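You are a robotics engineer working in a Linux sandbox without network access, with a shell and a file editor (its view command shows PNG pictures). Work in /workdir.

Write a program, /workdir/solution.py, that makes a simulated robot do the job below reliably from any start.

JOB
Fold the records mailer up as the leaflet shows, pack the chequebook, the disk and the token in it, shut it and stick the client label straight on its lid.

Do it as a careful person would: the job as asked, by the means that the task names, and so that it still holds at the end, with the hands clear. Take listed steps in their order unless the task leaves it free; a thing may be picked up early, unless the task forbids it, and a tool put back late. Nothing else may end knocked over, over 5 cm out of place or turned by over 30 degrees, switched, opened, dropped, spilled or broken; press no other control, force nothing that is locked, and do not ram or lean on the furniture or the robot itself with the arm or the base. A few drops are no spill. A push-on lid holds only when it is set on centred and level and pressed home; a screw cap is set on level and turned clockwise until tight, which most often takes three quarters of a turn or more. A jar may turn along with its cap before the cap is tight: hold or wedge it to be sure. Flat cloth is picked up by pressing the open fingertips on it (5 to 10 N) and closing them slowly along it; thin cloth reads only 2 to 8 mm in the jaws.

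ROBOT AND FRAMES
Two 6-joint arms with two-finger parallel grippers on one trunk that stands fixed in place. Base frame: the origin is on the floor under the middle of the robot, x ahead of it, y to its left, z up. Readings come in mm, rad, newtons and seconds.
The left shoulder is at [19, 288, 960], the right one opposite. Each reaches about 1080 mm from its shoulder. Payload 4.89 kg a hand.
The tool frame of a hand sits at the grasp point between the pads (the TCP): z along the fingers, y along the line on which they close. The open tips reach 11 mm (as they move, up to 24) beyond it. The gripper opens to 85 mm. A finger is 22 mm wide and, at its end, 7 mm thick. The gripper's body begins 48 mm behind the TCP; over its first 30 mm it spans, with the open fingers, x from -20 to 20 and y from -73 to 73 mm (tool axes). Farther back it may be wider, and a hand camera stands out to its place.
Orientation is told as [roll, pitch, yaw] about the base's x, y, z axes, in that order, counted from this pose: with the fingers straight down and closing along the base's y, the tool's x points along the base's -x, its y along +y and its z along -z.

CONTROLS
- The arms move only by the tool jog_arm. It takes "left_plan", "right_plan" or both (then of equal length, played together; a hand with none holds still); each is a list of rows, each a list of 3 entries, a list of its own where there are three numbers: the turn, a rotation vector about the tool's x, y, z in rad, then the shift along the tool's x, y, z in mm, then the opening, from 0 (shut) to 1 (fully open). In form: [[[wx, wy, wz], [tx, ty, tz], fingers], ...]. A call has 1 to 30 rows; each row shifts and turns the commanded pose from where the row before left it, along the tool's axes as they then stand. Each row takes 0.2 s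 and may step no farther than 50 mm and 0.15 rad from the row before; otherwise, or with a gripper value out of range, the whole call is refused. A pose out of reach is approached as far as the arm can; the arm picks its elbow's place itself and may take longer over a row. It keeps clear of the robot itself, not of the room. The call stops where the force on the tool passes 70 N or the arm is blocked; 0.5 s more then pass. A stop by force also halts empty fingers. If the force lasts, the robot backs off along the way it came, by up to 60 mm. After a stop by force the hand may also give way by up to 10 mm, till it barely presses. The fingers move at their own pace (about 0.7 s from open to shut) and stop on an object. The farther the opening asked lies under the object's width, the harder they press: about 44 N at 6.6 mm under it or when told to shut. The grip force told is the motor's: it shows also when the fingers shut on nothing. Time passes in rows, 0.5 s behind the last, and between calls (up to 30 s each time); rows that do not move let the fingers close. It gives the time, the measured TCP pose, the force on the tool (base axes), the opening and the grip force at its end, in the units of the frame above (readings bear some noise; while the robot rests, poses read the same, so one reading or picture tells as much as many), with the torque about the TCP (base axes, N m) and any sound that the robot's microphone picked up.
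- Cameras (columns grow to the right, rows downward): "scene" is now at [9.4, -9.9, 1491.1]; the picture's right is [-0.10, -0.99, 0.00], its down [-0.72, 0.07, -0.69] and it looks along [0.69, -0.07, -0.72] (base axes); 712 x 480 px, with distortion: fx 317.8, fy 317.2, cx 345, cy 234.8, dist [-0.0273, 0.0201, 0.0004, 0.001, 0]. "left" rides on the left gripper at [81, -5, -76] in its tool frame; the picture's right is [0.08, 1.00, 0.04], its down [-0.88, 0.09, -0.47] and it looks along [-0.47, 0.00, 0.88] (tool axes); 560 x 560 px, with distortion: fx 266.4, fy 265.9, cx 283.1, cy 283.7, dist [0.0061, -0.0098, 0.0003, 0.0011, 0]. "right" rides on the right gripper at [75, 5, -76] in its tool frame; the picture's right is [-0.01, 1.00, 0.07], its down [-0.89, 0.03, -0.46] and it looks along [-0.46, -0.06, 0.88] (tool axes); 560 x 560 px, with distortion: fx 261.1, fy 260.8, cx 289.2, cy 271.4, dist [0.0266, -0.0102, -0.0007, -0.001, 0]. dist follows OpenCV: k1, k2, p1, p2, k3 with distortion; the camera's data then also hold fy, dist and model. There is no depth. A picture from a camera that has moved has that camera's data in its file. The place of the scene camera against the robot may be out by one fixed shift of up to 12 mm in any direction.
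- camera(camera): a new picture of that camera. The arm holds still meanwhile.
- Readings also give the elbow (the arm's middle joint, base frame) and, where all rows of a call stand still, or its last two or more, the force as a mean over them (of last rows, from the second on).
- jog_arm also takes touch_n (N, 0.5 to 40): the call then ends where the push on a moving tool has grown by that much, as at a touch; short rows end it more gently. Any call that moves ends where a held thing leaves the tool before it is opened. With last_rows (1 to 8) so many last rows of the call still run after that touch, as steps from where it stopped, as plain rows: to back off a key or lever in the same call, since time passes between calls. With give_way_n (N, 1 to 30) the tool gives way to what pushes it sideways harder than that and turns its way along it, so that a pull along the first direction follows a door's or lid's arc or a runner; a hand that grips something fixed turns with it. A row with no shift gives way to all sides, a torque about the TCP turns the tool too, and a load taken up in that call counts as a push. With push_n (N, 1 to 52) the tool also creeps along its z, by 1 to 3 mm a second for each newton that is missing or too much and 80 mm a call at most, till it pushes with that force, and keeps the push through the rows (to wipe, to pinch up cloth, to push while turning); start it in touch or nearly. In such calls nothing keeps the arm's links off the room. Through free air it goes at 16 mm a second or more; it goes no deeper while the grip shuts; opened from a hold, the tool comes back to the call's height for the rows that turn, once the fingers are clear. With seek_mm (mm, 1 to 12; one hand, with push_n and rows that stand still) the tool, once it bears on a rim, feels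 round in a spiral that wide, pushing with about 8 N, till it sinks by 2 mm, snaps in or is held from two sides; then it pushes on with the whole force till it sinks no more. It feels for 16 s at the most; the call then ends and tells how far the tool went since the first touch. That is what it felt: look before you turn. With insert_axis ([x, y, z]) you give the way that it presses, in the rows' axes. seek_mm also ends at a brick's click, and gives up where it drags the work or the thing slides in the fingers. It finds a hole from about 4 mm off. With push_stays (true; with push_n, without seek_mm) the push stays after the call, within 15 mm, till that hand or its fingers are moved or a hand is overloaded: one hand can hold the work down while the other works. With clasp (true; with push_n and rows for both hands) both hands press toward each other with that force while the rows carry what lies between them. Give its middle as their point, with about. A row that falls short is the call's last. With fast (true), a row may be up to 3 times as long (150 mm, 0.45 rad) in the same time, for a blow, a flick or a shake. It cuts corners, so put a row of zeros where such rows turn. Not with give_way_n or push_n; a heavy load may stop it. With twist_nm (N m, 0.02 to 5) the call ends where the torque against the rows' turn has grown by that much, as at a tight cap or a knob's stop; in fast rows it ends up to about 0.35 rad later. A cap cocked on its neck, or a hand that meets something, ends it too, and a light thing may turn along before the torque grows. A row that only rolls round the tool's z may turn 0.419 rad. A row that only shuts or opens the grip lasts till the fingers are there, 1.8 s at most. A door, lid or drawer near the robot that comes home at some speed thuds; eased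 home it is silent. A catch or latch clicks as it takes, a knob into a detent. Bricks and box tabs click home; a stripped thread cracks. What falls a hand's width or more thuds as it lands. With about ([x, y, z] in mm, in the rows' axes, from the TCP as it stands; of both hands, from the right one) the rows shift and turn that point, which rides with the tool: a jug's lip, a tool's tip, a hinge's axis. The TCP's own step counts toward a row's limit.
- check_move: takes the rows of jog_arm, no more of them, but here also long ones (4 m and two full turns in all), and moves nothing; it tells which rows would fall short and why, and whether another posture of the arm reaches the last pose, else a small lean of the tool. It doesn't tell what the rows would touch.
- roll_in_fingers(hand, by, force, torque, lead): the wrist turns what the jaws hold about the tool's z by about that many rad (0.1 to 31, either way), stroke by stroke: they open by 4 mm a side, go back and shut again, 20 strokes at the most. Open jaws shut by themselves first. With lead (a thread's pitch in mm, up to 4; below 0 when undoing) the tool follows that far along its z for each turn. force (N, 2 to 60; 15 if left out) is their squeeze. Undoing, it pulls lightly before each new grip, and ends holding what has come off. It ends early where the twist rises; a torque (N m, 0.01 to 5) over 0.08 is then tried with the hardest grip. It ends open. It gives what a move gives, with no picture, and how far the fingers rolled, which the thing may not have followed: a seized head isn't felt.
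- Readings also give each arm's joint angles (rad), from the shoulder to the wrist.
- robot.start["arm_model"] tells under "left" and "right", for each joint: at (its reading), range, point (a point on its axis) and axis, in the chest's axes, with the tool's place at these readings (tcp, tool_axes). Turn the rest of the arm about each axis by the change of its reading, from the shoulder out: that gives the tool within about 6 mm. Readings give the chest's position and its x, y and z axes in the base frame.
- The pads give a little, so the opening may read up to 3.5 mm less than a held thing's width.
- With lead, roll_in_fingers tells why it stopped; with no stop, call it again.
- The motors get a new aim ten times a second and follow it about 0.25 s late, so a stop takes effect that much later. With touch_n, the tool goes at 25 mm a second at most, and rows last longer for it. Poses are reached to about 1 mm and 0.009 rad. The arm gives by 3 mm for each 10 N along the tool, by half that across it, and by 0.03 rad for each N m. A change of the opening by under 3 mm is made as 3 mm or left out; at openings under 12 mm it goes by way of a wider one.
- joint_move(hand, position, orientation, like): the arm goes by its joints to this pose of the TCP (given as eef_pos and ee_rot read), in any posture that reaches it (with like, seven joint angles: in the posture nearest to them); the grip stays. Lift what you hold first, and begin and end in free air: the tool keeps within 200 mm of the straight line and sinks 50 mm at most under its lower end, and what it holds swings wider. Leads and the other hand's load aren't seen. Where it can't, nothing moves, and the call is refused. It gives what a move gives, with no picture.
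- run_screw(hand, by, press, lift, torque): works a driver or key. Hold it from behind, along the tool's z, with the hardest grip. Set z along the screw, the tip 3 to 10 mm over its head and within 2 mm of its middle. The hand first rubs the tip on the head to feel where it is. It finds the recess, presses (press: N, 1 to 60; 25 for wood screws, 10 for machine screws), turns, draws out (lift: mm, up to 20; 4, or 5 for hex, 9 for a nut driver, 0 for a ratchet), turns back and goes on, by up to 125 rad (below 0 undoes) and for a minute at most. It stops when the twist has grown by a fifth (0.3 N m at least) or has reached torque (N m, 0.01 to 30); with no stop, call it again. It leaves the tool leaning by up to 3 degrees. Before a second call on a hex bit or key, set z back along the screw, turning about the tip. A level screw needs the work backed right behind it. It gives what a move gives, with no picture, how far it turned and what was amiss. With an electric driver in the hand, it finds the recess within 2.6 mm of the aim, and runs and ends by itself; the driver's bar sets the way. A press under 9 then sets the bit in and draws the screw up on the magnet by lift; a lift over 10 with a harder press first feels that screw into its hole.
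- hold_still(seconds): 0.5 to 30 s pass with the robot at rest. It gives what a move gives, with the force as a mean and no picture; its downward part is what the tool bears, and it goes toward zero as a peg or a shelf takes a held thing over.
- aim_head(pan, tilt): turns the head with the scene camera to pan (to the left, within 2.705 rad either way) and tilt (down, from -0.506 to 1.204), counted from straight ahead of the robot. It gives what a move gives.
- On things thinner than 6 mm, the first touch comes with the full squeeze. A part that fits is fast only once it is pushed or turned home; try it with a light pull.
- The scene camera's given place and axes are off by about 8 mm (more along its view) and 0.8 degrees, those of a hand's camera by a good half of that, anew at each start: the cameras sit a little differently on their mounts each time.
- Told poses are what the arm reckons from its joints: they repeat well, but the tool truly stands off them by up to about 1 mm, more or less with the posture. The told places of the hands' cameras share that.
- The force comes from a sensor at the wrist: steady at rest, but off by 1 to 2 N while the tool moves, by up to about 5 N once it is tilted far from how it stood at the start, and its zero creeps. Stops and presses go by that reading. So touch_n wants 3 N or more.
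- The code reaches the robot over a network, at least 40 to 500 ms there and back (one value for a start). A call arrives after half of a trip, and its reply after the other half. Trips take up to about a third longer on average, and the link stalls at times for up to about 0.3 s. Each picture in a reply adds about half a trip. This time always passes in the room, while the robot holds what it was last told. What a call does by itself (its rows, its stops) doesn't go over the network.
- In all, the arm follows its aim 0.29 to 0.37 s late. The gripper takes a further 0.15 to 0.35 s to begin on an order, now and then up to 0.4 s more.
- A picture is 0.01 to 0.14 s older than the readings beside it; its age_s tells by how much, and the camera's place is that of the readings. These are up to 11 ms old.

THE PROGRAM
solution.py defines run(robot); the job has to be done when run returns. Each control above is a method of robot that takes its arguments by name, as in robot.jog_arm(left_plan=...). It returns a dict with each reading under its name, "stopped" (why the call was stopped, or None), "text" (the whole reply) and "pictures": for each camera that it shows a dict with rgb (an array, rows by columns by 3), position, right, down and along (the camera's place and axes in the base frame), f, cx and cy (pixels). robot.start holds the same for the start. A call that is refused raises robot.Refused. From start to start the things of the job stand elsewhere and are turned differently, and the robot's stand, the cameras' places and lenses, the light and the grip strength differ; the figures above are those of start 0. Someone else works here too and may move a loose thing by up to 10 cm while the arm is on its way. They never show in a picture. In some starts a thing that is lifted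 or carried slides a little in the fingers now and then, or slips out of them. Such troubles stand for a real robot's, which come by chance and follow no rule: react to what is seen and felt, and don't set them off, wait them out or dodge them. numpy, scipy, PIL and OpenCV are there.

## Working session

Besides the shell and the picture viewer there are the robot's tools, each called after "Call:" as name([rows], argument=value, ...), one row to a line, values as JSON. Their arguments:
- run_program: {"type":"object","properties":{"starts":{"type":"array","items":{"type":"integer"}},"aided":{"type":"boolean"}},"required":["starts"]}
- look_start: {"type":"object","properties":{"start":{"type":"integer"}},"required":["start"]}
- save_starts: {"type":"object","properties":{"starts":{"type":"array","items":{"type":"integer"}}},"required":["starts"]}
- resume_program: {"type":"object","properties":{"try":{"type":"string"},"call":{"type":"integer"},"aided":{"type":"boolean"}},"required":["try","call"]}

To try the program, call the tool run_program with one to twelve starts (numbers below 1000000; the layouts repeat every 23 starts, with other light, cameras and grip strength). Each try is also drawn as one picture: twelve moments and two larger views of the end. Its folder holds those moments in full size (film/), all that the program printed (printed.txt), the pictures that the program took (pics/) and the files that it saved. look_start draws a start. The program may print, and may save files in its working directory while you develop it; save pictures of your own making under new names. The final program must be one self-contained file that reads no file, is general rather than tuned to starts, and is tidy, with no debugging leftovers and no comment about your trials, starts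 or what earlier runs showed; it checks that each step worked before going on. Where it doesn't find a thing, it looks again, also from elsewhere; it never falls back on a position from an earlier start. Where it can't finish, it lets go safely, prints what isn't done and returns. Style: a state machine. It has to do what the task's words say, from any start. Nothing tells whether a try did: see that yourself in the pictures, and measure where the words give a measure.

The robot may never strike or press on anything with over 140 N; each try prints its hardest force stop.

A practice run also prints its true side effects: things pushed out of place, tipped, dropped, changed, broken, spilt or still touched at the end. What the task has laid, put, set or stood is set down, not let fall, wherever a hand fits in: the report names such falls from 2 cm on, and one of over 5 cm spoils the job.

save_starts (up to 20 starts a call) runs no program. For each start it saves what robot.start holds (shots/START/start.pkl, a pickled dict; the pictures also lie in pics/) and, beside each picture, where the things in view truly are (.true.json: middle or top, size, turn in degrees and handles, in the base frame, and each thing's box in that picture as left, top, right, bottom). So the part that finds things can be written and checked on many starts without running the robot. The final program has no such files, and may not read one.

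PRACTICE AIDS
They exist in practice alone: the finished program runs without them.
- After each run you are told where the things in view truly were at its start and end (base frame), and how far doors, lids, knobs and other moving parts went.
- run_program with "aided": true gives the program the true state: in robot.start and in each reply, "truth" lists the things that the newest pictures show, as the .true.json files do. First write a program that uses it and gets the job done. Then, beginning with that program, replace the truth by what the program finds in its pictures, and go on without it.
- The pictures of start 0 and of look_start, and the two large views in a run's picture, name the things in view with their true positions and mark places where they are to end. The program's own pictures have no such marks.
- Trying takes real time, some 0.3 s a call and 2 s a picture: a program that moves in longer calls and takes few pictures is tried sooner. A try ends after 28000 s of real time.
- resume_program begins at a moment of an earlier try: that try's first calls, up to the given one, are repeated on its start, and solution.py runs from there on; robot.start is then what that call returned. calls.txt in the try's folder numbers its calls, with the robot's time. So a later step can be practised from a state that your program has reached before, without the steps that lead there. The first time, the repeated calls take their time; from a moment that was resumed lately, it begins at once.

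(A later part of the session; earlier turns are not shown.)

View /workdir/tmp/v.png

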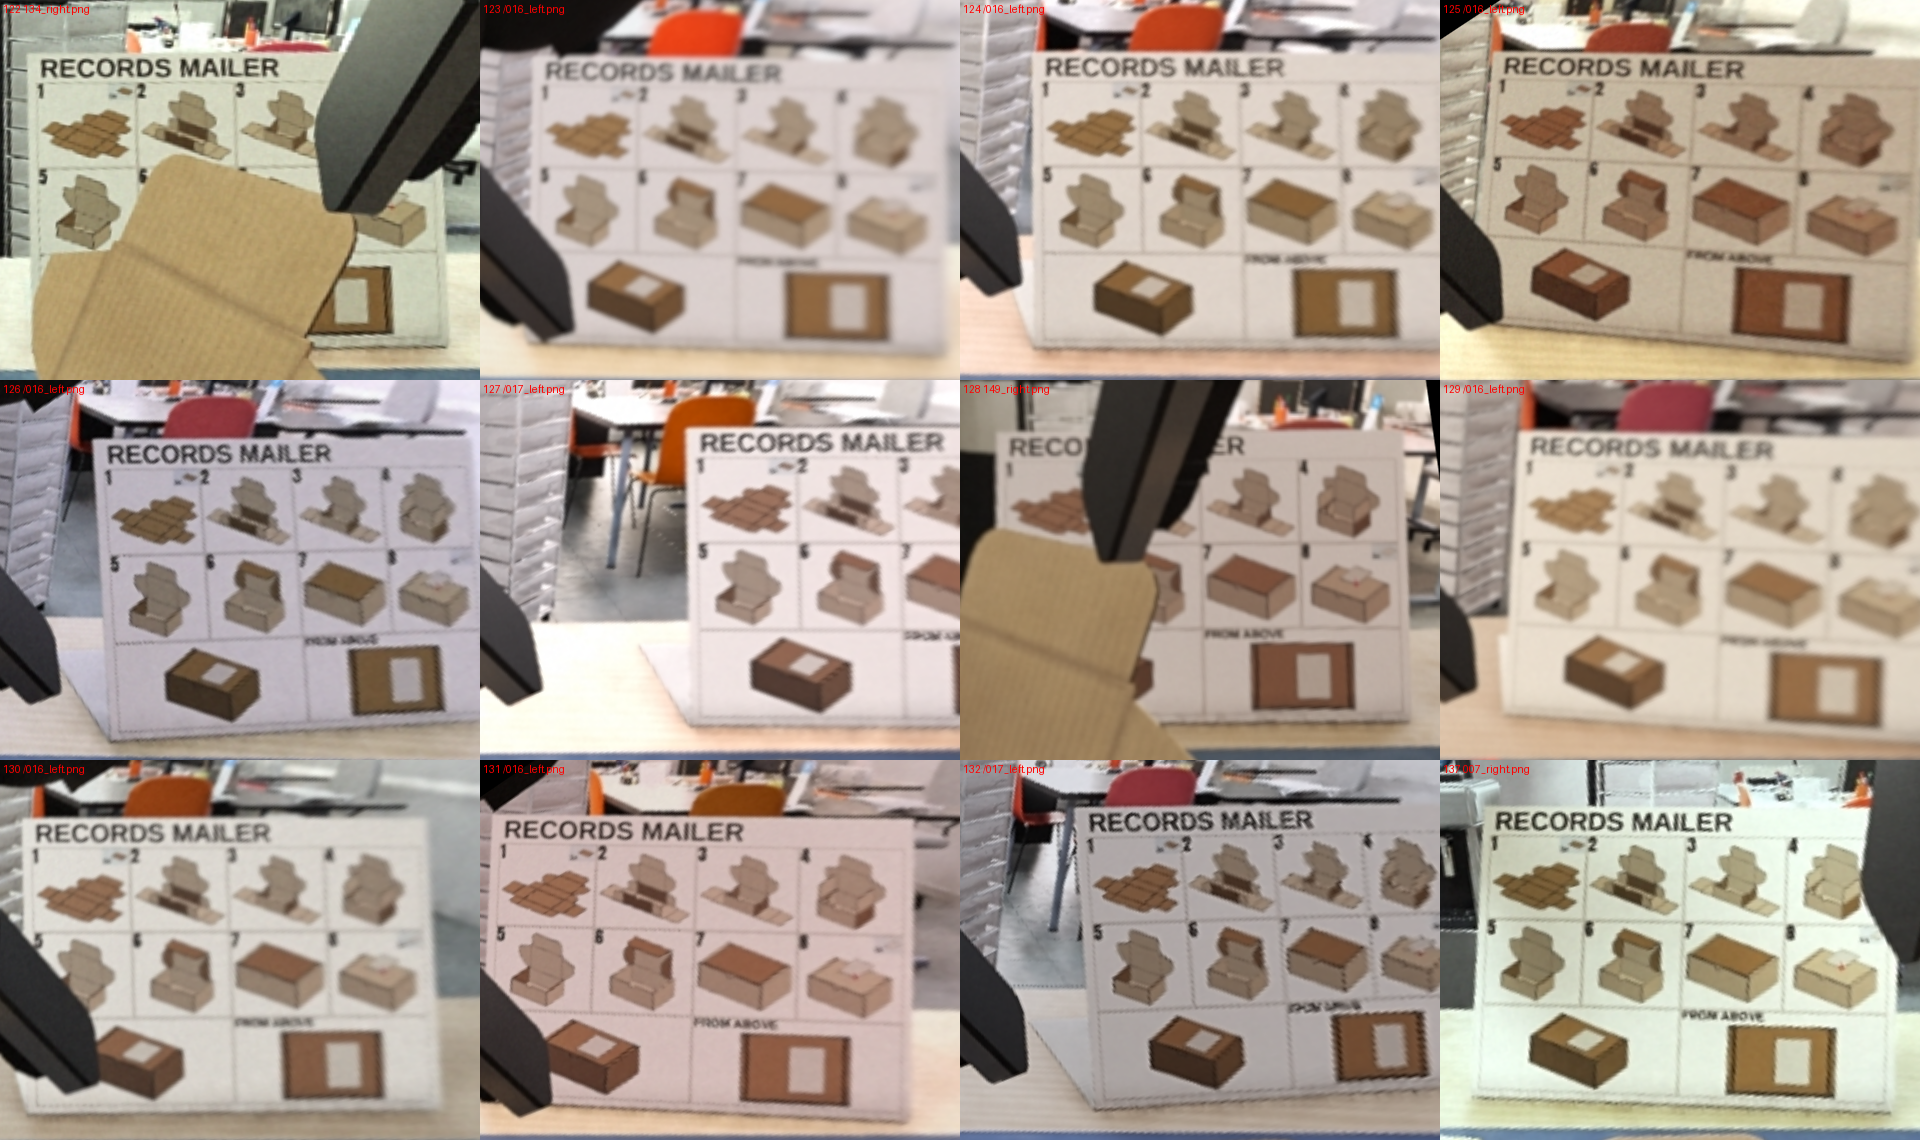

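Call:
run_program(starts=[133,134,135,136,138,139,140,141,142,143,144,145])

```text
start 133: the program ran to its end; ended at 816 s after 410 calls; force stops 0; side effects: none; picture: runs/087_start133/film.png
truly, at the start (base frame, mm): records mailer middle [767.0, -358.0, 750.0], turned -57.0 degrees; chequebook middle [773.0, -20.0, 756.0], turned -72.0 degrees; records mailer inside top [770.0, -356.0, 751.0], turned -57.0 degrees; disk middle [527.0, -90.0, 757.0], turned -100.0 degrees; token middle [675.0, -11.0, 756.0], turned 37.0 degrees; client label middle [1037.0, -446.0, 819.0], turned -47.0 degrees; records mailer left front ear middle [628.0, -312.0, 750.0], turned to -0.0 degrees (shut 90.0, open 0.0); records mailer front wall middle [689.0, -408.0, 750.0], turned to 0.0 degrees (shut 90.0, open 0.0); records mailer left outer wall middle [699.0, -252.0, 750.0], turned to 0.0 degrees (shut 90.0, open 0.0); records mailer left wall top middle [679.0, -220.0, 750.0], turned to -0.0 degrees (shut 90.0, open 0.0); records mailer left inner wall middle [658.0, -189.0, 750.0], turned to -0.0 degrees (shut 90.0, open 0.0); records mailer right front ear middle [751.0, -503.0, 750.0], turned to -0.0 degrees (shut 90.0, open 0.0); records mailer left back ear middle [783.0, -212.0, 750.0], turned to 0.0 degrees (shut 90.0, open 0.0); records mailer right outer wall middle [835.0, -463.0, 750.0], turned to 0.0 degrees (shut 90.0, open 0.0); blue desk pad middle [837.0, -298.0, 746.0], turned -47.0 degrees; records mailer back wall middle [846.0, -307.0, 750.0], turned to -0.0 degrees (shut 90.0, open 0.0)
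truly, at the end (base frame, mm): client label middle [658.0, -162.0, 818.0], turned -89.0 degrees; records mailer left wall top middle [650.0, -56.0, 819.0], turned to 93.7 degrees (shut 90.0, open 0.0); records mailer right wall top middle [655.0, -231.0, 819.0], turned to 92.5 degrees (shut 90.0, open 0.0); records mailer right front ear middle [622.0, -232.0, 783.0], turned to 89.5 degrees (shut 90.0, open 0.0); records mailer left lid wing middle [652.0, -63.0, 791.0], turned to 89.1 degrees (shut 90.0, open 0.0); records mailer right lid wing middle [657.0, -223.0, 791.0], turned to 89.1 degrees (shut 90.0, open 0.0); records mailer left outer wall middle [650.0, -52.0, 784.0], turned to 89.6 degrees (shut 90.0, open 0.0); records mailer right outer wall middle [655.0, -234.0, 784.0], turned to 89.6 degrees (shut 90.0, open 0.0); records mailer left inner wall middle [650.0, -59.0, 784.0], turned to 85.7 degrees (shut 90.0, open 0.0); records mailer right inner wall middle [655.0, -227.0, 785.0], turned to 86.9 degrees (shut 90.0, open 0.0); records mailer lid middle [653.0, -143.0, 816.0], turned to 91.5 degrees (shut 90.0, open 0.0); records mailer front wall middle [593.0, -145.0, 784.0], turned to 89.4 degrees (shut 90.0, open 0.0); records mailer tuck flap middle [597.0, -145.0, 783.0], turned to 88.1 degrees (shut 90.0, open 0.0); records mailer back wall middle [711.0, -141.0, 784.0], turned to 90.8 degrees (shut 90.0, open 0.0); blue desk pad middle [837.0, -298.0, 746.0], turned -47.0 degrees
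truly, parts that move: records mailer left front ear turns from 90 (shut) to 0 (open) degrees: -0 at the start, -74.9 to 168.9 on the way, 89.5 at the end; records mailer front wall turns from 90 (shut) to 0 (open) degrees: 0 at the start, 0 to 161.1 on the way, 89.4 at the end; records mailer left outer wall turns from 90 (shut) to 0 (open) degrees: 0 at the start, 0 to 90.4 on the way, 89.6 at the end; records mailer left wall top turns from 90 (shut) to 0 (open) degrees: -0 at the start, -0 to 99.6 on the way, 93.7 at the end; records mailer left inner wall turns from 90 (shut) to 0 (open) degrees: -0 at the start, -0 to 111.4 on the way, 85.7 at the end; records mailer right front ear turns from 90 (shut) to 0 (open) degrees: -0 at the start, -74.9 to 170.7 on the way, 89.5 at the end; records mailer left back ear turns from 90 (shut) to 0 (open) degrees: 0 at the start, -54.3 to 167.3 on the way, 89.5 at the end; records mailer right outer wall turns from 90 (shut) to 0 (open) degrees: 0 at the start, 0 to 90.5 on the way, 89.6 at the end

start 134: the program ran to its end; ended at 985 s after 442 calls; force stops 0; side effects: none; picture: runs/087_start134/film.png
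truly, at the start (base frame, mm): records mailer middle [800.0, -362.0, 735.0], turned -52.0 degrees; chequebook middle [846.0, -72.0, 741.0], turned -21.0 degrees; records mailer inside top [803.0, -359.0, 736.0], turned -52.0 degrees; disk middle [578.0, -99.0, 741.0], turned 103.0 degrees; token middle [757.0, 44.0, 741.0], turned -24.0 degrees; client label middle [1058.0, -464.0, 804.0], turned -50.0 degrees; records mailer left front ear middle [657.0, -330.0, 735.0], turned to -0.0 degrees (shut 90.0, open 0.0); records mailer front wall middle [727.0, -420.0, 735.0], turned to 0.0 degrees (shut 90.0, open 0.0); records mailer left outer wall middle [722.0, -264.0, 735.0], turned to 0.0 degrees (shut 90.0, open 0.0); records mailer left wall top middle [698.0, -234.0, 735.0], turned to -0.0 degrees (shut 90.0, open 0.0); records mailer left inner wall middle [675.0, -205.0, 735.0], turned to -0.0 degrees (shut 90.0, open 0.0); records mailer right front ear middle [798.0, -508.0, 735.0], turned to -0.0 degrees (shut 90.0, open 0.0)
truly, at the end (base frame, mm): client label middle [696.0, -156.0, 804.0], turned -94.0 degrees; records mailer right wall top middle [687.0, -224.0, 804.0], turned to 92.9 degrees (shut 90.0, open 0.0); records mailer left wall top middle [698.0, -49.0, 804.0], turned to 94.3 degrees (shut 90.0, open 0.0); records mailer right lid wing middle [688.0, -217.0, 776.0], turned to 89.2 degrees (shut 90.0, open 0.0); records mailer left lid wing middle [699.0, -57.0, 776.0], turned to 89.0 degrees (shut 90.0, open 0.0); records mailer right outer wall middle [686.0, -228.0, 770.0], turned to 89.6 degrees (shut 90.0, open 0.0); records mailer left outer wall middle [698.0, -46.0, 770.0], turned to 89.6 degrees (shut 90.0, open 0.0);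 records mailer right inner wall middle [687.0, -220.0, 770.0], turned to 86.5 degrees (shut 90.0, open 0.0); records mailer left inner wall middle [698.0, -53.0, 769.0], turned to 85.2 degrees (shut 90.0, open 0.0); records mailer lid middle [693.0, -137.0, 802.0], turned to 91.5 degrees (shut 90.0, open 0.0); records mailer front wall middle [633.0, -133.0, 769.0], turned to 89.4 degrees (shut 90.0, open 0.0); records mailer tuck flap middle [636.0, -133.0, 768.0], turned to 88.1 degrees (shut 90.0, open 0.0); records mailer back wall middle [751.0, -140.0, 770.0], turned to 90.8 degrees (shut 90.0, open 0.0); blue desk pad middle [868.0, -304.0, 731.0], turned -50.0 degrees
truly, parts that move: records mailer left front ear turns from 90 (shut) to 0 (open) degrees: -0 at the start, -74.8 to 171.7 on the way, 89.5 at the end; records mailer front wall turns from 90 (shut) to 0 (open) degrees: 0 at the start, 0 to 161.1 on the way, 89.4 at the end; records mailer left outer wall turns from 90 (shut) to 0 (open) degrees: 0 at the start, 0 to 90.3 on the way, 89.6 at the end; records mailer left wall top turns from 90 (shut) to 0 (open) degrees: -0 at the start, -0 to 96.7 on the way, 94.3 at the end; records mailer left inner wall turns from 90 (shut) to 0 (open) degrees: -0 at the start, -0 to 106.1 on the way, 85.2 at the end; records mailer right front ear turns from 90 (shut) to 0 (open) degrees: -0 at the start, -74.8 to 171.6 on the way, 89.5 at the end; records mailer left back ear turns from 90 (shut) to 0 (open) degrees: 0 at the start, -50.2 to 161.3 on the way, 89.5 at the end; records mailer back wall turns from 90 (shut) to 0 (open) degrees: -0 at the start, -0.5 to 154.2 on the way, 90.8 at the end
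clear_space: the right hand lost what it held
start_back_crease: the left hand lost what it held

start 135: the program ran to its end; ended at 763 s after 397 calls; force stops 0; side effects: none; picture: runs/087_start135/film.png
truly, at the start (base frame, mm): records mailer middle [810.0, -427.0, 734.0], turned -49.0 degrees; chequebook middle [818.0, -116.0, 740.0], turned 62.0 degrees; records mailer inside top [813.0, -425.0, 736.0], turned -49.0 degrees; disk middle [558.0, -117.0, 741.0], turned 6.0 degrees; token middle [732.0, -41.0, 741.0], turned 153.0 degrees; client label middle [1022.0, -527.0, 803.0], turned -50.0 degrees; records mailer left front ear middle [666.0, -401.0, 734.0], turned to -0.0 degrees (shut 90.0, open 0.0); records mailer front wall middle [739.0, -488.0, 734.0], turned to 0.0 degrees (shut 90.0, open 0.0); records mailer right front ear middle [815.0, -574.0, 734.0], turned to -0.0 degrees (shut 90.0, open 0.0); records mailer left outer wall middle [728.0, -332.0, 734.0], turned to 0.0 degrees (shut 90.0, open 0.0); records mailer left wall top middle [703.0, -304.0, 734.0], turned to -0.0 degrees (shut 90.0, open 0.0); records mailer left inner wall middle [679.0, -276.0, 734.0], turned to -0.0 degrees (shut 90.0, open 0.0); blue desk pad middle [829.0, -369.0, 731.0], turned -50.0 degrees; records mailer right outer wall middle [892.0, -522.0, 734.0], turned to 0.0 degrees (shut 90.0, open 0.0); records mailer right wall top middle [917.0, -551.0, 734.0], turned to -0.0 degrees (shut 90.0, open 0.0); records mailer left lid wing middle [881.0, -226.0, 734.0], turned to 0.0 degrees (shut 90.0, open 0.0)
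truly, at the end (base frame, mm): client label middle [660.0, -226.0, 803.0], turned -94.0 degrees; records mailer right wall top middle [652.0, -295.0, 803.0], turned to 92.9 degrees (shut 90.0, open 0.0); records mailer left wall top middle [662.0, -120.0, 803.0], turned to 94.2 degrees (shut 90.0, open 0.0); records mailer right lid wing middle [654.0, -287.0, 775.0], turned to 89.2 degrees (shut 90.0, open 0.0); records mailer left lid wing middle [663.0, -127.0, 775.0], turned to 89.1 degrees (shut 90.0, open 0.0); records mailer right outer wall middle [652.0, -298.0, 769.0], turned to 89.6 degrees (shut 90.0, open 0.0); records mailer left outer wall middle [663.0, -116.0, 769.0], turned to 89.6 degrees (shut 90.0, open 0.0); records mailer right inner wall middle [652.0, -291.0, 769.0], turned to 86.5 degrees (shut 90.0, open 0.0); records mailer left inner wall middle [662.0, -123.0, 769.0], turned to 85.2 degrees (shut 90.0, open 0.0); records mailer lid middle [658.0, -207.0, 801.0], turned to 91.5 degrees (shut 90.0, open 0.0); records mailer front wall middle [598.0, -204.0, 768.0], turned to 89.4 degrees (shut 90.0, open 0.0); records mailer tuck flap middle [601.0, -204.0, 767.0], turned to 88.1 degrees (shut 90.0, open 0.0); records mailer back wall middle [715.0, -211.0, 769.0], turned to 90.8 degrees (shut 90.0, open 0.0); blue desk pad middle [830.0, -370.0, 731.0], turned -50.0 degrees
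truly, parts that move: records mailer left front ear turns from 90 (shut) to 0 (open) degrees: -0 at the start, -78.3 to 172 on the way, 89.5 at the end; records mailer front wall turns from 90 (shut) to 0 (open) degrees: 0 at the start, 0 to 161.5 on the way, 89.4 at the end; records mailer right front ear turns from 90 (shut) to 0 (open) degrees: -0 at the start, -78.3 to 170.5 on the way, 89.5 at the end; records mailer left outer wall turns from 90 (shut) to 0 (open) degrees: 0 at the start, 0 to 90.4 on the way, 89.6 at the end; records mailer left wall top turns from 90 (shut) to 0 (open) degrees: -0 at the start, -0 to 97.7 on the way, 94.2 at the end; records mailer left inner wall turns from 90 (shut) to 0 (open) degrees: -0 at the start, -0 to 110.3 on the way, 85.2 at the end; records mailer right outer wall turns from 90 (shut) to 0 (open) degrees: 0 at the start, 0 to 90.4 on the way, 89.6 at the end; records mailer right wall top turns from 90 (shut) to 0 (open) degrees: -0 at the start, -0 to 94.9 on the way, 92.9 at the end

start 136: the program ran to its end; ended at 797 s after 406 calls; force stops 0; side effects: none; picture: runs/087_start136/film.png
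truly, at the start (base frame, mm): records mailer middle [729.0, -474.0, 734.0], turned -41.0 degrees; chequebook middle [610.0, -216.0, 740.0], turned -62.0 degrees; records mailer inside top [732.0, -471.0, 736.0], turned -41.0 degrees; disk middle [577.0, -84.0, 739.0], turned 129.0 degrees; token middle [681.0, -71.0, 741.0], turned -69.0 degrees; client label middle [998.0, -547.0, 803.0], turned -45.0 degrees; records mailer left front ear middle [583.0, -468.0, 734.0], turned to -0.0 degrees (shut 90.0, open 0.0); records mailer front wall middle [668.0, -544.0, 734.0], turned to 0.0 degrees (shut 90.0, open 0.0); records mailer left wall top middle [606.0, -366.0, 734.0], turned to -0.0 degrees (shut 90.0, open 0.0); records mailer left outer wall middle [634.0, -391.0, 734.0], turned to 0.0 degrees (shut 90.0, open 0.0); records mailer left inner wall middle [578.0, -342.0, 734.0], turned to -0.0 degrees (shut 90.0, open 0.0); records mailer right front ear middle [755.0, -618.0, 734.0], turned to -0.0 degrees (shut 90.0, open 0.0); records mailer left back ear middle [704.0, -329.0, 734.0], turned to 0.0 degrees (shut 90.0, open 0.0)
truly, at the end (base frame, mm): client label middle [611.0, -284.0, 803.0], turned -87.0 degrees; records mailer right wall top middle [609.0, -352.0, 803.0], turned to 93.2 degrees (shut 90.0, open 0.0); records mailer left wall top middle [602.0, -177.0, 803.0], turned to 94.0 degrees (shut 90.0, open 0.0); records mailer right lid wing middle [610.0, -344.0, 775.0], turned to 89.1 degrees (shut 90.0, open 0.0); records mailer right outer wall middle [609.0, -355.0, 769.0], turned to 89.6 degrees (shut 90.0, open 0.0); records mailer left lid wing middle [604.0, -184.0, 775.0], turned to 88.8 degrees (shut 90.0, open 0.0);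 records mailer right inner wall middle [609.0, -348.0, 769.0], turned to 86.2 degrees (shut 90.0, open 0.0); records mailer left outer wall middle [602.0, -173.0, 769.0], turned to 89.6 degrees (shut 90.0, open 0.0); records mailer left inner wall middle [602.0, -180.0, 769.0], turned to 85.8 degrees (shut 90.0, open 0.0); records mailer lid middle [606.0, -264.0, 801.0], turned to 91.5 degrees (shut 90.0, open 0.0); records mailer front wall middle [546.0, -267.0, 768.0], turned to 89.4 degrees (shut 90.0, open 0.0); records mailer tuck flap middle [549.0, -266.0, 767.0], turned to 88.1 degrees (shut 90.0, open 0.0); records mailer back wall middle [664.0, -262.0, 769.0], turned to 90.8 degrees (shut 90.0, open 0.0); blue desk pad middle [793.0, -407.0, 731.0], turned -45.0 degrees
truly, parts that move: records mailer left front ear turns from 90 (shut) to 0 (open) degrees: -0 at the start, -76 to 172 on the way, 89.5 at the end; records mailer front wall turns from 90 (shut) to 0 (open) degrees: 0 at the start, 0 to 161.4 on the way, 89.4 at the end; records mailer left wall top turns from 90 (shut) to 0 (open) degrees: -0 at the start, -0 to 99.4 on the way, 94 at the end; records mailer left outer wall turns from 90 (shut) to 0 (open) degrees: 0 at the start, 0 to 90.4 on the way, 89.6 at the end; records mailer left inner wall turns from 90 (shut) to 0 (open) degrees: -0 at the start, -0 to 110.1 on the way, 85.8 at the end; records mailer right front ear turns from 90 (shut) to 0 (open) degrees: -0 at the start, -76 to 171.2 on the way, 89.5 at the end; records mailer left back ear turns from 90 (shut) to 0 (open) degrees: 0 at the start, -62.8 to 162.6 on the way, 89.5 at the end; records mailer back wall turns from 90 (shut) to 0 (open) degrees: -0 at the start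, -0.6 to 158.1 on the way, 90.8 at the end

start 138: the program ran to its end; ended at 780 s after 392 calls; force stops 0; side effects: none; picture: runs/087_start138/film.png
truly, at the start (base frame, mm): records mailer middle [799.0, -316.0, 738.0], turned -46.0 degrees; chequebook middle [737.0, -42.0, 744.0], turned 91.0 degrees; records mailer inside top [802.0, -313.0, 740.0], turned -46.0 degrees; disk middle [522.0, -40.0, 743.0], turned 8.0 degrees; token middle [807.0, 28.0, 745.0], turned 142.0 degrees; client label middle [1080.0, -372.0, 807.0], turned -40.0 degrees; records mailer left front ear middle [654.0, -298.0, 738.0], turned to -0.0 degrees (shut 90.0, open 0.0); records mailer front wall middle [733.0, -380.0, 738.0], turned to 0.0 degrees (shut 90.0, open 0.0); records mailer left inner wall middle [660.0, -172.0, 738.0], turned to -0.0 degrees (shut 90.0, open 0.0)
truly, at the end (base frame, mm): client label middle [673.0, -133.0, 807.0], turned -83.0 degrees; records mailer right wall top middle [676.0, -202.0, 807.0], turned to 93.0 degrees (shut 90.0, open 0.0); records mailer left wall top middle [655.0, -28.0, 807.0], turned to 94.2 degrees (shut 90.0, open 0.0); records mailer right lid wing middle [677.0, -194.0, 779.0], turned to 89.1 degrees (shut 90.0, open 0.0); records mailer left lid wing middle [658.0, -36.0, 779.0], turned to 89.1 degrees (shut 90.0, open 0.0); records mailer right outer wall middle [677.0, -206.0, 773.0], turned to 89.6 degrees (shut 90.0, open 0.0); records mailer left outer wall middle [655.0, -25.0, 773.0], turned to 89.6 degrees (shut 90.0, open 0.0); records mailer right inner wall middle [676.0, -199.0, 773.0], turned to 86.4 degrees (shut 90.0, open 0.0); records mailer left inner wall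 middle [656.0, -32.0, 773.0], turned to 85.1 degrees (shut 90.0, open 0.0); records mailer lid middle [667.0, -115.0, 805.0], turned to 91.5 degrees (shut 90.0, open 0.0); records mailer front wall middle [607.0, -122.0, 773.0], turned to 89.4 degrees (shut 90.0, open 0.0); records mailer tuck flap middle [610.0, -122.0, 772.0], turned to 88.1 degrees (shut 90.0, open 0.0); records mailer back wall middle [724.0, -108.0, 773.0], turned to 90.8 degrees (shut 90.0, open 0.0); blue desk pad middle [865.0, -248.0, 735.0], turned -40.0 degrees
truly, parts that move: records mailer left front ear turns from 90 (shut) to 0 (open) degrees: -0 at the start, -78.1 to 172 on the way, 89.5 at the end; records mailer front wall turns from 90 (shut) to 0 (open) degrees: 0 at the start, 0 to 161.5 on the way, 89.4 at the end; records mailer left inner wall turns from 90 (shut) to 0 (open) degrees: -0 at the start, -0 to 99.1 on the way, 85.1 at the end; records mailer left outer wall turns from 90 (shut) to 0 (open) degrees: -0 at the start, -0 to 90.4 on the way, 89.6 at the end; records mailer left wall top turns from 90 (shut) to 0 (open) degrees: -0 at the start, -0 to 94.9 on the way, 94.2 at the end; records mailer left back ear turns from 90 (shut) to 0 (open) degrees: 0 at the start, -74.5 to 165.1 on the way, 89.5 at the end; records mailer back wall turns from 90 (shut) to 0 (open) degrees: -0 at the start, -0.5 to 160.5 on the way, 90.8 at the end; records mailer right outer wall turns from 90 (shut) to 0 (open) degrees: 0 at the start, 0 to 90.4 on the way, 89.6 at the end

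start 139: the program ran to its end; ended at 917 s after 424 calls; force stops 0; side effects: none; picture: runs/087_start139/film.png
truly, at the start (base frame, mm): records mailer middle [809.0, -531.0, 746.0], turned -46.0 degrees; chequebook middle [828.0, -116.0, 752.0], turned -53.0 degrees; records mailer inside top [811.0, -528.0, 747.0], turned -46.0 degrees; disk middle [632.0, -71.0, 751.0], turned -55.0 degrees; token middle [723.0, -212.0, 752.0], turned 56.0 degrees; client label middle [1049.0, -563.0, 815.0], turned -48.0 degrees; records mailer left front ear middle [663.0, -513.0, 746.0], turned to -0.0 degrees (shut 90.0, open 0.0); records mailer left inner wall middle [669.0, -386.0, 746.0], turned to -0.0 degrees (shut 90.0, open 0.0); records mailer left wall top middle [695.0, -413.0, 746.0], turned to -0.0 degrees (shut 90.0, open 0.0); records mailer left outer wall middle [721.0, -440.0, 746.0], turned to -0.0 degrees (shut 90.0, open 0.0)
truly, at the end (base frame, mm): client label middle [668.0, -272.0, 814.0], turned -95.0 degrees; records mailer right wall top middle [660.0, -341.0, 815.0], turned to 93.3 degrees (shut 90.0, open 0.0); records mailer left wall top middle [675.0, -167.0, 814.0], turned to 94.1 degrees (shut 90.0, open 0.0); records mailer right lid wing middle [662.0, -334.0, 787.0], turned to 89.1 degrees (shut 90.0, open 0.0); records mailer right outer wall middle [659.0, -345.0, 780.0], turned to 89.6 degrees (shut 90.0, open 0.0); records mailer left lid wing middle [676.0, -175.0, 787.0], turned to 89.1 degrees (shut 90.0, open 0.0); records mailer right inner wall middle [660.0, -338.0, 780.0], turned to 86.1 degrees (shut 90.0, open 0.0); records mailer left outer wall middle [675.0, -163.0, 780.0],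 turned to 89.6 degrees (shut 90.0, open 0.0); records mailer left inner wall middle [674.0, -171.0, 780.0], turned to 85.3 degrees (shut 90.0, open 0.0); records mailer lid middle [668.0, -254.0, 812.0], turned to 91.5 degrees (shut 90.0, open 0.0); records mailer front wall middle [608.0, -249.0, 780.0], turned to 89.5 degrees (shut 90.0, open 0.0); records mailer tuck flap middle [611.0, -249.0, 779.0], turned to 88.1 degrees (shut 90.0, open 0.0); records mailer back wall middle [726.0, -259.0, 780.0], turned to 90.8 degrees (shut 90.0, open 0.0); blue desk pad middle [851.0, -413.0, 742.0], turned -48.0 degrees
truly, parts that move: records mailer left front ear turns from 90 (shut) to 0 (open) degrees: -0 at the start, -77.8 to 170.3 on the way, 89.5 at the end; records mailer left inner wall turns from 90 (shut) to 0 (open) degrees: -0 at the start, -0 to 109.5 on the way, 85.3 at the end; records mailer left wall top turns from 90 (shut) to 0 (open) degrees: -0 at the start, -0 to 94.7 on the way, 94.1 at the end; records mailer left outer wall turns from 90 (shut) to 0 (open) degrees: -0 at the start, -0 to 90.4 on the way, 89.6 at the end; records mailer left back ear turns from 90 (shut) to 0 (open) degrees: 0 at the start, -75.2 to 167.7 on the way, 89.5 at the end; records mailer front wall turns from 90 (shut) to 0 (open) degrees: 0 at the start, 0 to 161.3 on the way, 89.5 at the end; records mailer back wall turns from 90 (shut) to 0 (open) degrees: -0 at the start, -0.6 to 160.6 on the way, 90.8 at the end; records mailer left lid wing turns from 90 (shut) to 0 (open) degrees: 0 at the start, 0 to 163 on the way, 89.1 at the end
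shut_lid: the lid has not stayed down

start 140: the program ran to its end; ended at 850 s after 459 calls; force stops 0; side effects: none; picture: runs/087_start140/film.png
truly, at the start (base frame, mm): records mailer middle [799.0, -291.0, 740.0], turned -44.0 degrees; chequebook middle [730.0, -24.0, 746.0], turned 120.0 degrees; records mailer inside top [802.0, -288.0, 741.0], turned -44.0 degrees; disk middle [613.0, -78.0, 746.0], turned -136.0 degrees; token middle [705.0, 85.0, 746.0], turned 134.0 degrees; client label middle [1079.0, -345.0, 809.0], turned -40.0 degrees; records mailer front wall middle [734.0, -357.0, 740.0], turned to 0.0 degrees (shut 90.0, open 0.0); records mailer left front ear middle [654.0, -277.0, 740.0], turned to -0.0 degrees (shut 90.0, open 0.0); records mailer right front ear middle [817.0, -436.0, 740.0], turned to -0.0 degrees (shut 90.0, open 0.0); records mailer left outer wall middle [710.0, -203.0, 740.0], turned to 0.0 degrees (shut 90.0, open 0.0); records mailer left wall top middle [683.0, -177.0, 740.0], turned to -0.0 degrees (shut 90.0, open 0.0); records mailer right outer wall middle [889.0, -378.0, 740.0], turned to 0.0 degrees (shut 90.0, open 0.0); records mailer left inner wall middle [656.0, -151.0, 740.0], turned to -0.0 degrees (shut 90.0, open 0.0); records mailer right wall top middle [916.0, -405.0, 740.0], turned to -0.0 degrees (shut 90.0, open 0.0); records mailer back wall middle [865.0, -224.0, 740.0], turned to -0.0 degrees (shut 90.0, open 0.0); blue desk pad middle [861.0, -223.0, 736.0], turned -40.0 degrees
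truly, at the end (base frame, mm): client label middle [669.0, -109.0, 809.0], turned -80.0 degrees; records mailer left wall top middle [647.0, -6.0, 809.0], turned to 93.9 degrees (shut 90.0, open 0.0); records mailer right wall top middle [677.0, -178.0, 809.0], turned to 93.0 degrees (shut 90.0, open 0.0); records mailer left lid wing middle [649.0, -13.0, 781.0], turned to 89.1 degrees (shut 90.0, open 0.0); records mailer left outer wall middle [646.0, -2.0, 775.0], turned to 89.6 degrees (shut 90.0, open 0.0); records mailer right lid wing middle [677.0, -170.0, 781.0], turned to 89.1 degrees (shut 90.0, open 0.0); records mailer right outer wall middle [677.0, -182.0, 775.0], turned to 89.6 degrees (shut 90.0, open 0.0); records mailer left inner wall middle [647.0, -9.0, 775.0], turned to 85.5 degrees (shut 90.0, open 0.0); records mailer right inner wall middle [676.0, -175.0, 775.0], turned to 86.4 degrees (shut 90.0, open 0.0); records mailer lid middle [662.0, -92.0, 807.0], turned to 91.5 degrees (shut 90.0, open 0.0); records mailer front wall middle [603.0, -102.0, 774.0], turned to 89.4 degrees (shut 90.0, open 0.0); records mailer tuck flap middle [606.0, -102.0, 773.0], turned to 88.1 degrees (shut 90.0, open 0.0); records mailer back wall middle [719.0, -82.0, 775.0], turned to 90.8 degrees (shut 90.0, open 0.0); blue desk pad middle [862.0, -224.0, 736.0], turned -40.0 degrees
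truly, parts that move: records mailer front wall turns from 90 (shut) to 0 (open) degrees: 0 at the start, 0 to 161.4 on the way, 89.4 at the end; records mailer left front ear turns from 90 (shut) to 0 (open) degrees: -0 at the start, -76.9 to 172 on the way, 89.5 at the end; records mailer right front ear turns from 90 (shut) to 0 (open) degrees: -0 at the start, -76.9 to 169.4 on the way, 89.5 at the end; records mailer left outer wall turns from 90 (shut) to 0 (open) degrees: 0 at the start, 0 to 90.4 on the way, 89.6 at the end; records mailer left wall top turns from 90 (shut) to 0 (open) degrees: -0 at the start, -0 to 99.7 on the way, 93.9 at the end; records mailer right outer wall turns from 90 (shut) to 0 (open) degrees: 0 at the start, 0 to 90.4 on the way, 89.6 at the end; records mailer left inner wall turns from 90 (shut) to 0 (open) degrees: -0 at the start, -0 to 110.7 on the way, 85.5 at the end; records mailer right wall top turns from 90 (shut) to 0 (open) degrees: -0 at the start, -0 to 97.2 on the way, 93 at the end
pack: the disk does not go down into the mailer
pack: the right hand lost what it held

start 141: the program ran to its end; ended at 959 s after 410 calls; force stops 0; side effects: none; picture: runs/087_start141/film.png
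truly, at the start (base frame, mm): records mailer middle [806.0, -287.0, 750.0], turned -48.0 degrees; chequebook middle [573.0, -12.0, 756.0], turned -35.0 degrees; records mailer inside top [809.0, -285.0, 751.0], turned -48.0 degrees; disk middle [827.0, 7.0, 757.0], turned -19.0 degrees; token middle [719.0, 108.0, 756.0], turned -41.0 degrees; client label middle [1079.0, -349.0, 819.0], turned -42.0 degrees; records mailer front wall middle [736.0, -349.0, 750.0], turned to 0.0 degrees (shut 90.0, open 0.0); records mailer left front ear middle [661.0, -264.0, 750.0], turned to -0.0 degrees (shut 90.0, open 0.0); records mailer right front ear middle [812.0, -434.0, 750.0], turned to -0.0 degrees (shut 90.0, open 0.0); records mailer left outer wall middle [722.0, -194.0, 750.0], turned to 0.0 degrees (shut 90.0, open 0.0); records mailer left wall top middle [697.0, -165.0, 750.0], turned to -0.0 degrees (shut 90.0, open 0.0); records mailer left inner wall middle [672.0, -137.0, 750.0], turned to -0.0 degrees (shut 90.0, open 0.0); records mailer right outer wall middle [889.0, -381.0, 750.0], turned to 0.0 degrees (shut 90.0, open 0.0); records mailer right wall top middle [914.0, -409.0, 750.0], turned to -0.0 degrees (shut 90.0, open 0.0); blue desk pad middle [865.0, -221.0, 746.0], turned -42.0 degrees; records mailer back wall middle [876.0, -225.0, 750.0], turned to -0.0 degrees (shut 90.0, open 0.0)
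truly, at the end (base frame, mm): client label middle [674.0, -102.0, 819.0], turned -86.0 degrees; records mailer right wall top middle [675.0, -172.0, 819.0], turned to 93.0 degrees (shut 90.0, open 0.0); records mailer left wall top middle [662.0, 3.0, 819.0], turned to 94.1 degrees (shut 90.0, open 0.0); records mailer right lid wing middle [676.0, -164.0, 791.0], turned to 89.2 degrees (shut 90.0, open 0.0); records mailer left lid wing middle [664.0, -4.0, 791.0], turned to 89.1 degrees (shut 90.0, open 0.0); records mailer right outer wall middle [675.0, -175.0, 785.0], turned to 89.6 degrees (shut 90.0, open 0.0); records mailer left outer wall middle [662.0, 7.0, 785.0], turned to 89.6 degrees (shut 90.0, open 0.0); records mailer right inner wall middle [675.0, -168.0, 785.0], turned to 86.4 degrees (shut 90.0, open 0.0); records mailer left inner wall middle [663.0, 0.0, 785.0], turned to 85.3 degrees (shut 90.0, open 0.0); records mailer lid middle [669.0, -84.0, 817.0], turned to 91.5 degrees (shut 90.0, open 0.0); records mailer front wall middle [610.0, -88.0, 784.0], turned to 89.4 degrees (shut 90.0, open 0.0); records mailer tuck flap middle [613.0, -88.0, 783.0], turned to 88.1 degrees (shut 90.0, open 0.0); records mailer back wall middle [727.0, -80.0, 785.0], turned to 90.8 degrees (shut 90.0, open 0.0); blue desk pad middle [866.0, -221.0, 746.0], turned -42.0 degrees
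truly, parts that move: records mailer front wall turns from 90 (shut) to 0 (open) degrees: 0 at the start, 0 to 161.3 on the way, 89.4 at the end; records mailer left front ear turns from 90 (shut) to 0 (open) degrees: -0 at the start, -76.5 to 172 on the way, 89.5 at the end; records mailer right front ear turns from 90 (shut) to 0 (open) degrees: -0 at the start, -76.5 to 171.2 on the way, 89.5 at the end; records mailer left outer wall turns from 90 (shut) to 0 (open) degrees: 0 at the start, 0 to 90.3 on the way, 89.6 at the end; records mailer left wall top turns from 90 (shut) to 0 (open) degrees: -0 at the start, -0 to 99.5 on the way, 94.1 at the end; records mailer left inner wall turns from 90 (shut) to 0 (open) degrees: -0 at the start, -0 to 110.8 on the way, 85.3 at the end; records mailer right outer wall turns from 90 (shut) to 0 (open) degrees: 0 at the start, 0 to 90.4 on the way, 89.6 at the end; records mailer right wall top turns from 90 (shut) to 0 (open) degrees: -0 at the start, -0 to 94.9 on the way, 93 at the end

start 142: the program ran to its end; ended at 884 s after 406 calls; force stops 0; side effects: none; picture: runs/087_start142/film.png
truly, at the start (base frame, mm): records mailer middle [724.0, -493.0, 731.0], turned -66.0 degrees; chequebook middle [618.0, -160.0, 737.0], turned 179.0 degrees; records mailer inside top [728.0, -492.0, 732.0], turned -66.0 degrees; disk middle [524.0, -163.0, 737.0], turned -65.0 degrees; token middle [750.0, -129.0, 737.0], turned -161.0 degrees; client label middle [983.0, -598.0, 800.0], turned -52.0 degrees; records mailer front wall middle [639.0, -531.0, 731.0], turned to 0.0 degrees (shut 90.0, open 0.0); records mailer left front ear middle [594.0, -426.0, 731.0], turned to -0.0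 degrees (shut 90.0, open 0.0); records mailer right front ear middle [685.0, -635.0, 731.0], turned to -0.0 degrees (shut 90.0, open 0.0); records mailer left outer wall middle [674.0, -378.0, 731.0], turned to 0.0 degrees (shut 90.0, open 0.0); records mailer left wall top middle [659.0, -344.0, 731.0], turned to -0.0 degrees (shut 90.0, open 0.0); records mailer right outer wall middle [774.0, -608.0, 731.0], turned to 0.0 degrees (shut 90.0, open 0.0); records mailer left inner wall middle [644.0, -310.0, 731.0], turned to -0.0 degrees (shut 90.0, open 0.0); records mailer right wall top middle [790.0, -643.0, 731.0], turned to -0.0 degrees (shut 90.0, open 0.0); blue desk pad middle [795.0, -434.0, 727.0], turned -52.0 degrees; records mailer back wall middle [810.0, -456.0, 731.0], turned to -0.0 degrees (shut 90.0, open 0.0)
truly, at the end (base frame, mm): client label middle [625.0, -286.0, 799.0], turned -98.0 degrees; records mailer right wall top middle [611.0, -354.0, 800.0], turned to 92.9 degrees (shut 90.0, open 0.0); records mailer left wall top middle [635.0, -180.0, 800.0], turned to 93.7 degrees (shut 90.0, open 0.0); records mailer right lid wing middle [614.0, -346.0, 772.0], turned to 89.2 degrees (shut 90.0, open 0.0); records mailer right outer wall middle [611.0, -357.0, 766.0], turned to 89.6 degrees (shut 90.0, open 0.0); records mailer left lid wing middle [636.0, -188.0, 772.0], turned to 89.1 degrees (shut 90.0, open 0.0); records mailer right inner wall middle [612.0, -350.0, 766.0], turned to 86.5 degrees (shut 90.0, open 0.0); records mailer left outer wall middle [636.0, -177.0, 766.0], turned to 89.6 degrees (shut 90.0, open 0.0); records mailer left inner wall middle [635.0, -184.0, 765.0], turned to 85.7 degrees (shut 90.0, open 0.0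); records mailer lid middle [624.0, -267.0, 798.0], turned to 91.5 degrees (shut 90.0, open 0.0); records mailer front wall middle [564.0, -259.0, 765.0], turned to 89.4 degrees (shut 90.0, open 0.0); records mailer tuck flap middle [568.0, -259.0, 764.0], turned to 88.1 degrees (shut 90.0, open 0.0); records mailer back wall middle [681.0, -275.0, 766.0], turned to 90.8 degrees (shut 90.0, open 0.0); blue desk pad middle [796.0, -436.0, 727.0], turned -51.0 degrees
truly, parts that move: records mailer front wall turns from 90 (shut) to 0 (open) degrees: 0 at the start, 0 to 161.4 on the way, 89.4 at the end; records mailer left front ear turns from 90 (shut) to 0 (open) degrees: -0 at the start, -77.9 to 172 on the way, 89.5 at the end; records mailer right front ear turns from 90 (shut) to 0 (open) degrees: -0 at the start, -77.9 to 167.8 on the way, 89.5 at the end; records mailer left outer wall turns from 90 (shut) to 0 (open) degrees: 0 at the start, 0 to 90.4 on the way, 89.6 at the end; records mailer left wall top turns from 90 (shut) to 0 (open) degrees: -0 at the start, -0 to 94.7 on the way, 93.7 at the end; records mailer right outer wall turns from 90 (shut) to 0 (open) degrees: 0 at the start, 0 to 90.3 on the way, 89.6 at the end; records mailer left inner wall turns from 90 (shut) to 0 (open) degrees: -0 at the start, -0 to 110.2 on the way, 85.7 at the end; records mailer right wall top turns from 90 (shut) to 0 (open) degrees: -0 at the start, -0 to 94.9 on the way, 92.9 at the end
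fetch_blank: the right hand lost what it held

start 143: the program ran to its end; ended at 839 s after 402 calls; force stops 0; side effects: none; picture: runs/087_start143/film.png
truly, at the start (base frame, mm): records mailer middle [746.0, -462.0, 731.0], turned -50.0 degrees; chequebook middle [686.0, -57.0, 737.0], turned -5.0 degrees; records mailer inside top [749.0, -460.0, 732.0], turned -50.0 degrees; disk middle [545.0, -119.0, 736.0], turned 176.0 degrees; token middle [785.0, -151.0, 737.0], turned 27.0 degrees; client label middle [1008.0, -566.0, 800.0], turned -50.0 degrees; records mailer left front ear middle [602.0, -434.0, 731.0], turned to -0.0 degrees (shut 90.0, open 0.0); records mailer left inner wall middle [617.0, -309.0, 731.0], turned to -0.0 degrees (shut 90.0, open 0.0); records mailer left wall top middle [641.0, -337.0, 731.0], turned to -0.0 degrees (shut 90.0, open 0.0); records mailer left outer wall middle [665.0, -366.0, 731.0], turned to -0.0 degrees (shut 90.0, open 0.0); records mailer front wall middle [675.0, -522.0, 731.0], turned to 0.0 degrees (shut 90.0, open 0.0); records mailer left back ear middle [743.0, -316.0, 731.0], turned to 0.0 degrees (shut 90.0, open 0.0); records mailer right front ear middle [749.0, -609.0, 731.0], turned to -0.0 degrees (shut 90.0, open 0.0); blue desk pad middle [816.0, -408.0, 727.0], turned -50.0 degrees; records mailer back wall middle [818.0, -402.0, 731.0], turned to -0.0 degrees (shut 90.0, open 0.0); records mailer left lid wing middle [820.0, -262.0, 731.0], turned to 0.0 degrees (shut 90.0, open 0.0)
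truly, at the end (base frame, mm): client label middle [648.0, -265.0, 800.0], turned -98.0 degrees; records mailer right wall top middle [635.0, -330.0, 800.0], turned to 93.1 degrees (shut 90.0, open 0.0); records mailer left wall top middle [657.0, -156.0, 800.0], turned to 94.0 degrees (shut 90.0, open 0.0); records mailer right lid wing middle [637.0, -323.0, 772.0], turned to 89.2 degrees (shut 90.0, open 0.0); records mailer right outer wall middle [635.0, -334.0, 766.0], turned to 89.6 degrees (shut 90.0, open 0.0); records mailer left lid wing middle [658.0, -164.0, 772.0], turned to 89.1 degrees (shut 90.0, open 0.0); records mailer right inner wall middle [635.0, -326.0, 766.0], turned to 86.3 degrees (shut 90.0, open 0.0); records mailer left outer wall middle [658.0, -153.0, 766.0], turned to 89.6 degrees (shut 90.0, open 0.0); records mailer left inner wall middle [657.0, -160.0, 766.0], turned to 85.4 degrees (shut 90.0, open 0.0); records mailer lid middle [647.0, -243.0, 798.0], turned to 91.5 degrees (shut 90.0, open 0.0); records mailer front wall middle [587.0, -236.0, 765.0], turned to 89.4 degrees (shut 90.0, open 0.0); records mailer tuck flap middle [590.0, -236.0, 764.0], turned to 88.1 degrees (shut 90.0, open 0.0); records mailer back wall middle [704.0, -251.0, 766.0], turned to 90.8 degrees (shut 90.0, open 0.0); blue desk pad middle [817.0, -408.0, 727.0], turned -50.0 degrees
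truly, parts that move: records mailer left front ear turns from 90 (shut) to 0 (open) degrees: -0 at the start, -76.3 to 165.4 on the way, 89.5 at the end; records mailer left inner wall turns from 90 (shut) to 0 (open) degrees: -0 at the start, -0 to 116.4 on the way, 85.4 at the end; records mailer left wall top turns from 90 (shut) to 0 (open) degrees: -0 at the start, -0 to 99.1 on the way, 94 at the end; records mailer left outer wall turns from 90 (shut) to 0 (open) degrees: -0 at the start, -0 to 90.4 on the way, 89.6 at the end; records mailer front wall turns from 90 (shut) to 0 (open) degrees: 0 at the start, 0 to 161.2 on the way, 89.4 at the end; records mailer left back ear turns from 90 (shut) to 0 (open) degrees: 0 at the start, -53.7 to 167.1 on the way, 89.5 at the end; records mailer right front ear turns from 90 (shut) to 0 (open) degrees: -0 at the start, -76.3 to 169.6 on the way, 89.5 at the end; records mailer back wall turns from 90 (shut) to 0 (open) degrees: -0 at the start, -0.5 to 155.2 on the way, 90.8 at the end

start 144: the program ran to its end; ended at 938 s after 405 calls; force stops 0; side effects: none; picture: runs/087_start144/film.png
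truly, at the start (base frame, mm): records mailer middle [813.0, -333.0, 738.0], turned -20.0 degrees; chequebook middle [693.0, 60.0, 745.0], turned -140.0 degrees; records mailer inside top [815.0, -329.0, 740.0], turned -20.0 degrees; disk middle [518.0, -89.0, 744.0], turned -139.0 degrees; token middle [788.0, 31.0, 745.0], turned -38.0 degrees; client label middle [1088.0, -377.0, 807.0], turned -39.0 degrees; records mailer left front ear middle [675.0, -382.0, 738.0], turned to -0.0 degrees (shut 90.0, open 0.0); records mailer left inner wall middle [624.0, -266.0, 739.0], turned to 0.0 degrees (shut 90.0, open 0.0); records mailer left wall top middle [659.0, -278.0, 738.0], turned to 0.0 degrees (shut 90.0, open 0.0); records mailer left outer wall middle [695.0, -291.0, 738.0], turned to 0.0 degrees (shut 90.0, open 0.0); records mailer front wall middle [782.0, -421.0, 738.0], turned to 0.0 degrees (shut 90.0, open 0.0); records mailer left back ear middle [737.0, -208.0, 738.0], turned to 0.0 degrees (shut 90.0, open 0.0); records mailer left lid wing middle [776.0, -123.0, 738.0], turned to 0.0 degrees (shut 90.0, open 0.0)
truly, at the end (base frame, mm): client label middle [664.0, -155.0, 807.0], turned -84.0 degrees; records mailer right wall top middle [668.0, -225.0, 807.0], turned to 92.7 degrees (shut 90.0, open 0.0); records mailer left wall top middle [649.0, -50.0, 807.0], turned to 94.4 degrees (shut 90.0, open 0.0); records mailer right front ear middle [635.0, -228.0, 772.0], turned to 89.5 degrees (shut 90.0, open 0.0); records mailer right lid wing middle [669.0, -217.0, 779.0], turned to 89.2 degrees (shut 90.0, open 0.0); records mailer right outer wall middle [668.0, -228.0, 773.0], turned to 89.6 degrees (shut 90.0, open 0.0); records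 mailer right inner wall middle [668.0, -221.0, 773.0], turned to 86.7 degrees (shut 90.0, open 0.0); records mailer left lid wing middle [652.0, -58.0, 779.0], turned to 88.8 degrees (shut 90.0, open 0.0); records mailer left outer wall middle [649.0, -47.0, 773.0], turned to 89.6 degrees (shut 90.0, open 0.0); records mailer left inner wall middle [650.0, -54.0, 773.0], turned to 85.3 degrees (shut 90.0, open 0.0); records mailer lid middle [659.0, -137.0, 805.0], turned to 91.5 degrees (shut 90.0, open 0.0); records mailer front wall middle [600.0, -144.0, 773.0], turned to 89.4 degrees (shut 90.0, open 0.0); records mailer tuck flap middle [603.0, -143.0, 772.0], turned to 88.1 degrees (shut 90.0, open 0.0); records mailer back wall middle [717.0, -131.0, 773.0], turned to 90.8 degrees (shut 90.0, open 0.0); blue desk pad middle [869.0, -259.0, 735.0], turned -39.0 degrees
truly, parts that move: records mailer left front ear turns from 90 (shut) to 0 (open) degrees: -0 at the start, -74.1 to 172 on the way, 89.5 at the end; records mailer left inner wall turns from 90 (shut) to 0 (open) degrees: 0 at the start, 0 to 110.9 on the way, 85.3 at the end; records mailer left wall top turns from 90 (shut) to 0 (open) degrees: 0 at the start, 0 to 99.4 on the way, 94.4 at the end; records mailer left outer wall turns from 90 (shut) to 0 (open) degrees: 0 at the start, 0 to 90.4 on the way, 89.6 at the end; records mailer front wall turns from 90 (shut) to 0 (open) degrees: 0 at the start, 0 to 160.9 on the way, 89.4 at the end; records mailer left back ear turns from 90 (shut) to 0 (open) degrees: 0 at the start, -56.6 to 165 on the way, 89.5 at the end; records mailer left lid wing turns from 90 (shut) to 0 (open) degrees: 0 at the start, 0 to 161.4 on the way, 88.8 at the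 end; records mailer back wall turns from 90 (shut) to 0 (open) degrees: -0 at the start, -0.6 to 156.2 on the way, 90.8 at the end

start 145: the program ran to its end; ended at 775 s after 398 calls; force stops 0; side effects: none; picture: runs/087_start145/film.png
truly, at the start (base frame, mm): records mailer middle [803.0, -289.0, 750.0], turned -2.0 degrees; chequebook middle [459.0, -281.0, 756.0], turned -11.0 degrees; records mailer inside top [804.0, -285.0, 751.0], turned -2.0 degrees; disk middle [591.0, -112.0, 756.0], turned -25.0 degrees; token middle [528.0, -28.0, 756.0], turned 14.0 degrees; client label middle [1062.0, -185.0, 819.0], turned -8.0 degrees; records mailer left front ear middle [686.0, -376.0, 750.0], turned to -0.0 degrees (shut 90.0, open 0.0); records mailer left inner wall middle [603.0, -280.0, 750.0], turned to -0.0 degrees (shut 90.0, open 0.0); records mailer left wall top middle [640.0, -282.0, 750.0], turned to -0.0 degrees (shut 90.0, open 0.0); records mailer left outer wall middle [678.0, -283.0, 750.0], turned to 0.0 degrees (shut 90.0, open 0.0); records mailer front wall middle [799.0, -382.0, 750.0], turned to 0.0 degrees (shut 90.0, open 0.0); mailer leaflet middle [852.0, 175.0, 877.0], turned -7.0 degrees; records mailer left lid wing middle [706.0, -99.0, 750.0], turned to 0.0 degrees (shut 90.0, open 0.0); records mailer left back ear middle [694.0, -192.0, 750.0], turned to 0.0 degrees (shut 90.0, open 0.0); records mailer right front ear middle [913.0, -386.0, 750.0], turned to -0.0 degrees (shut 90.0, open 0.0); records mailer tuck flap middle [815.0, -15.0, 750.0], turned to -0.0 degrees (shut 90.0, open 0.0)
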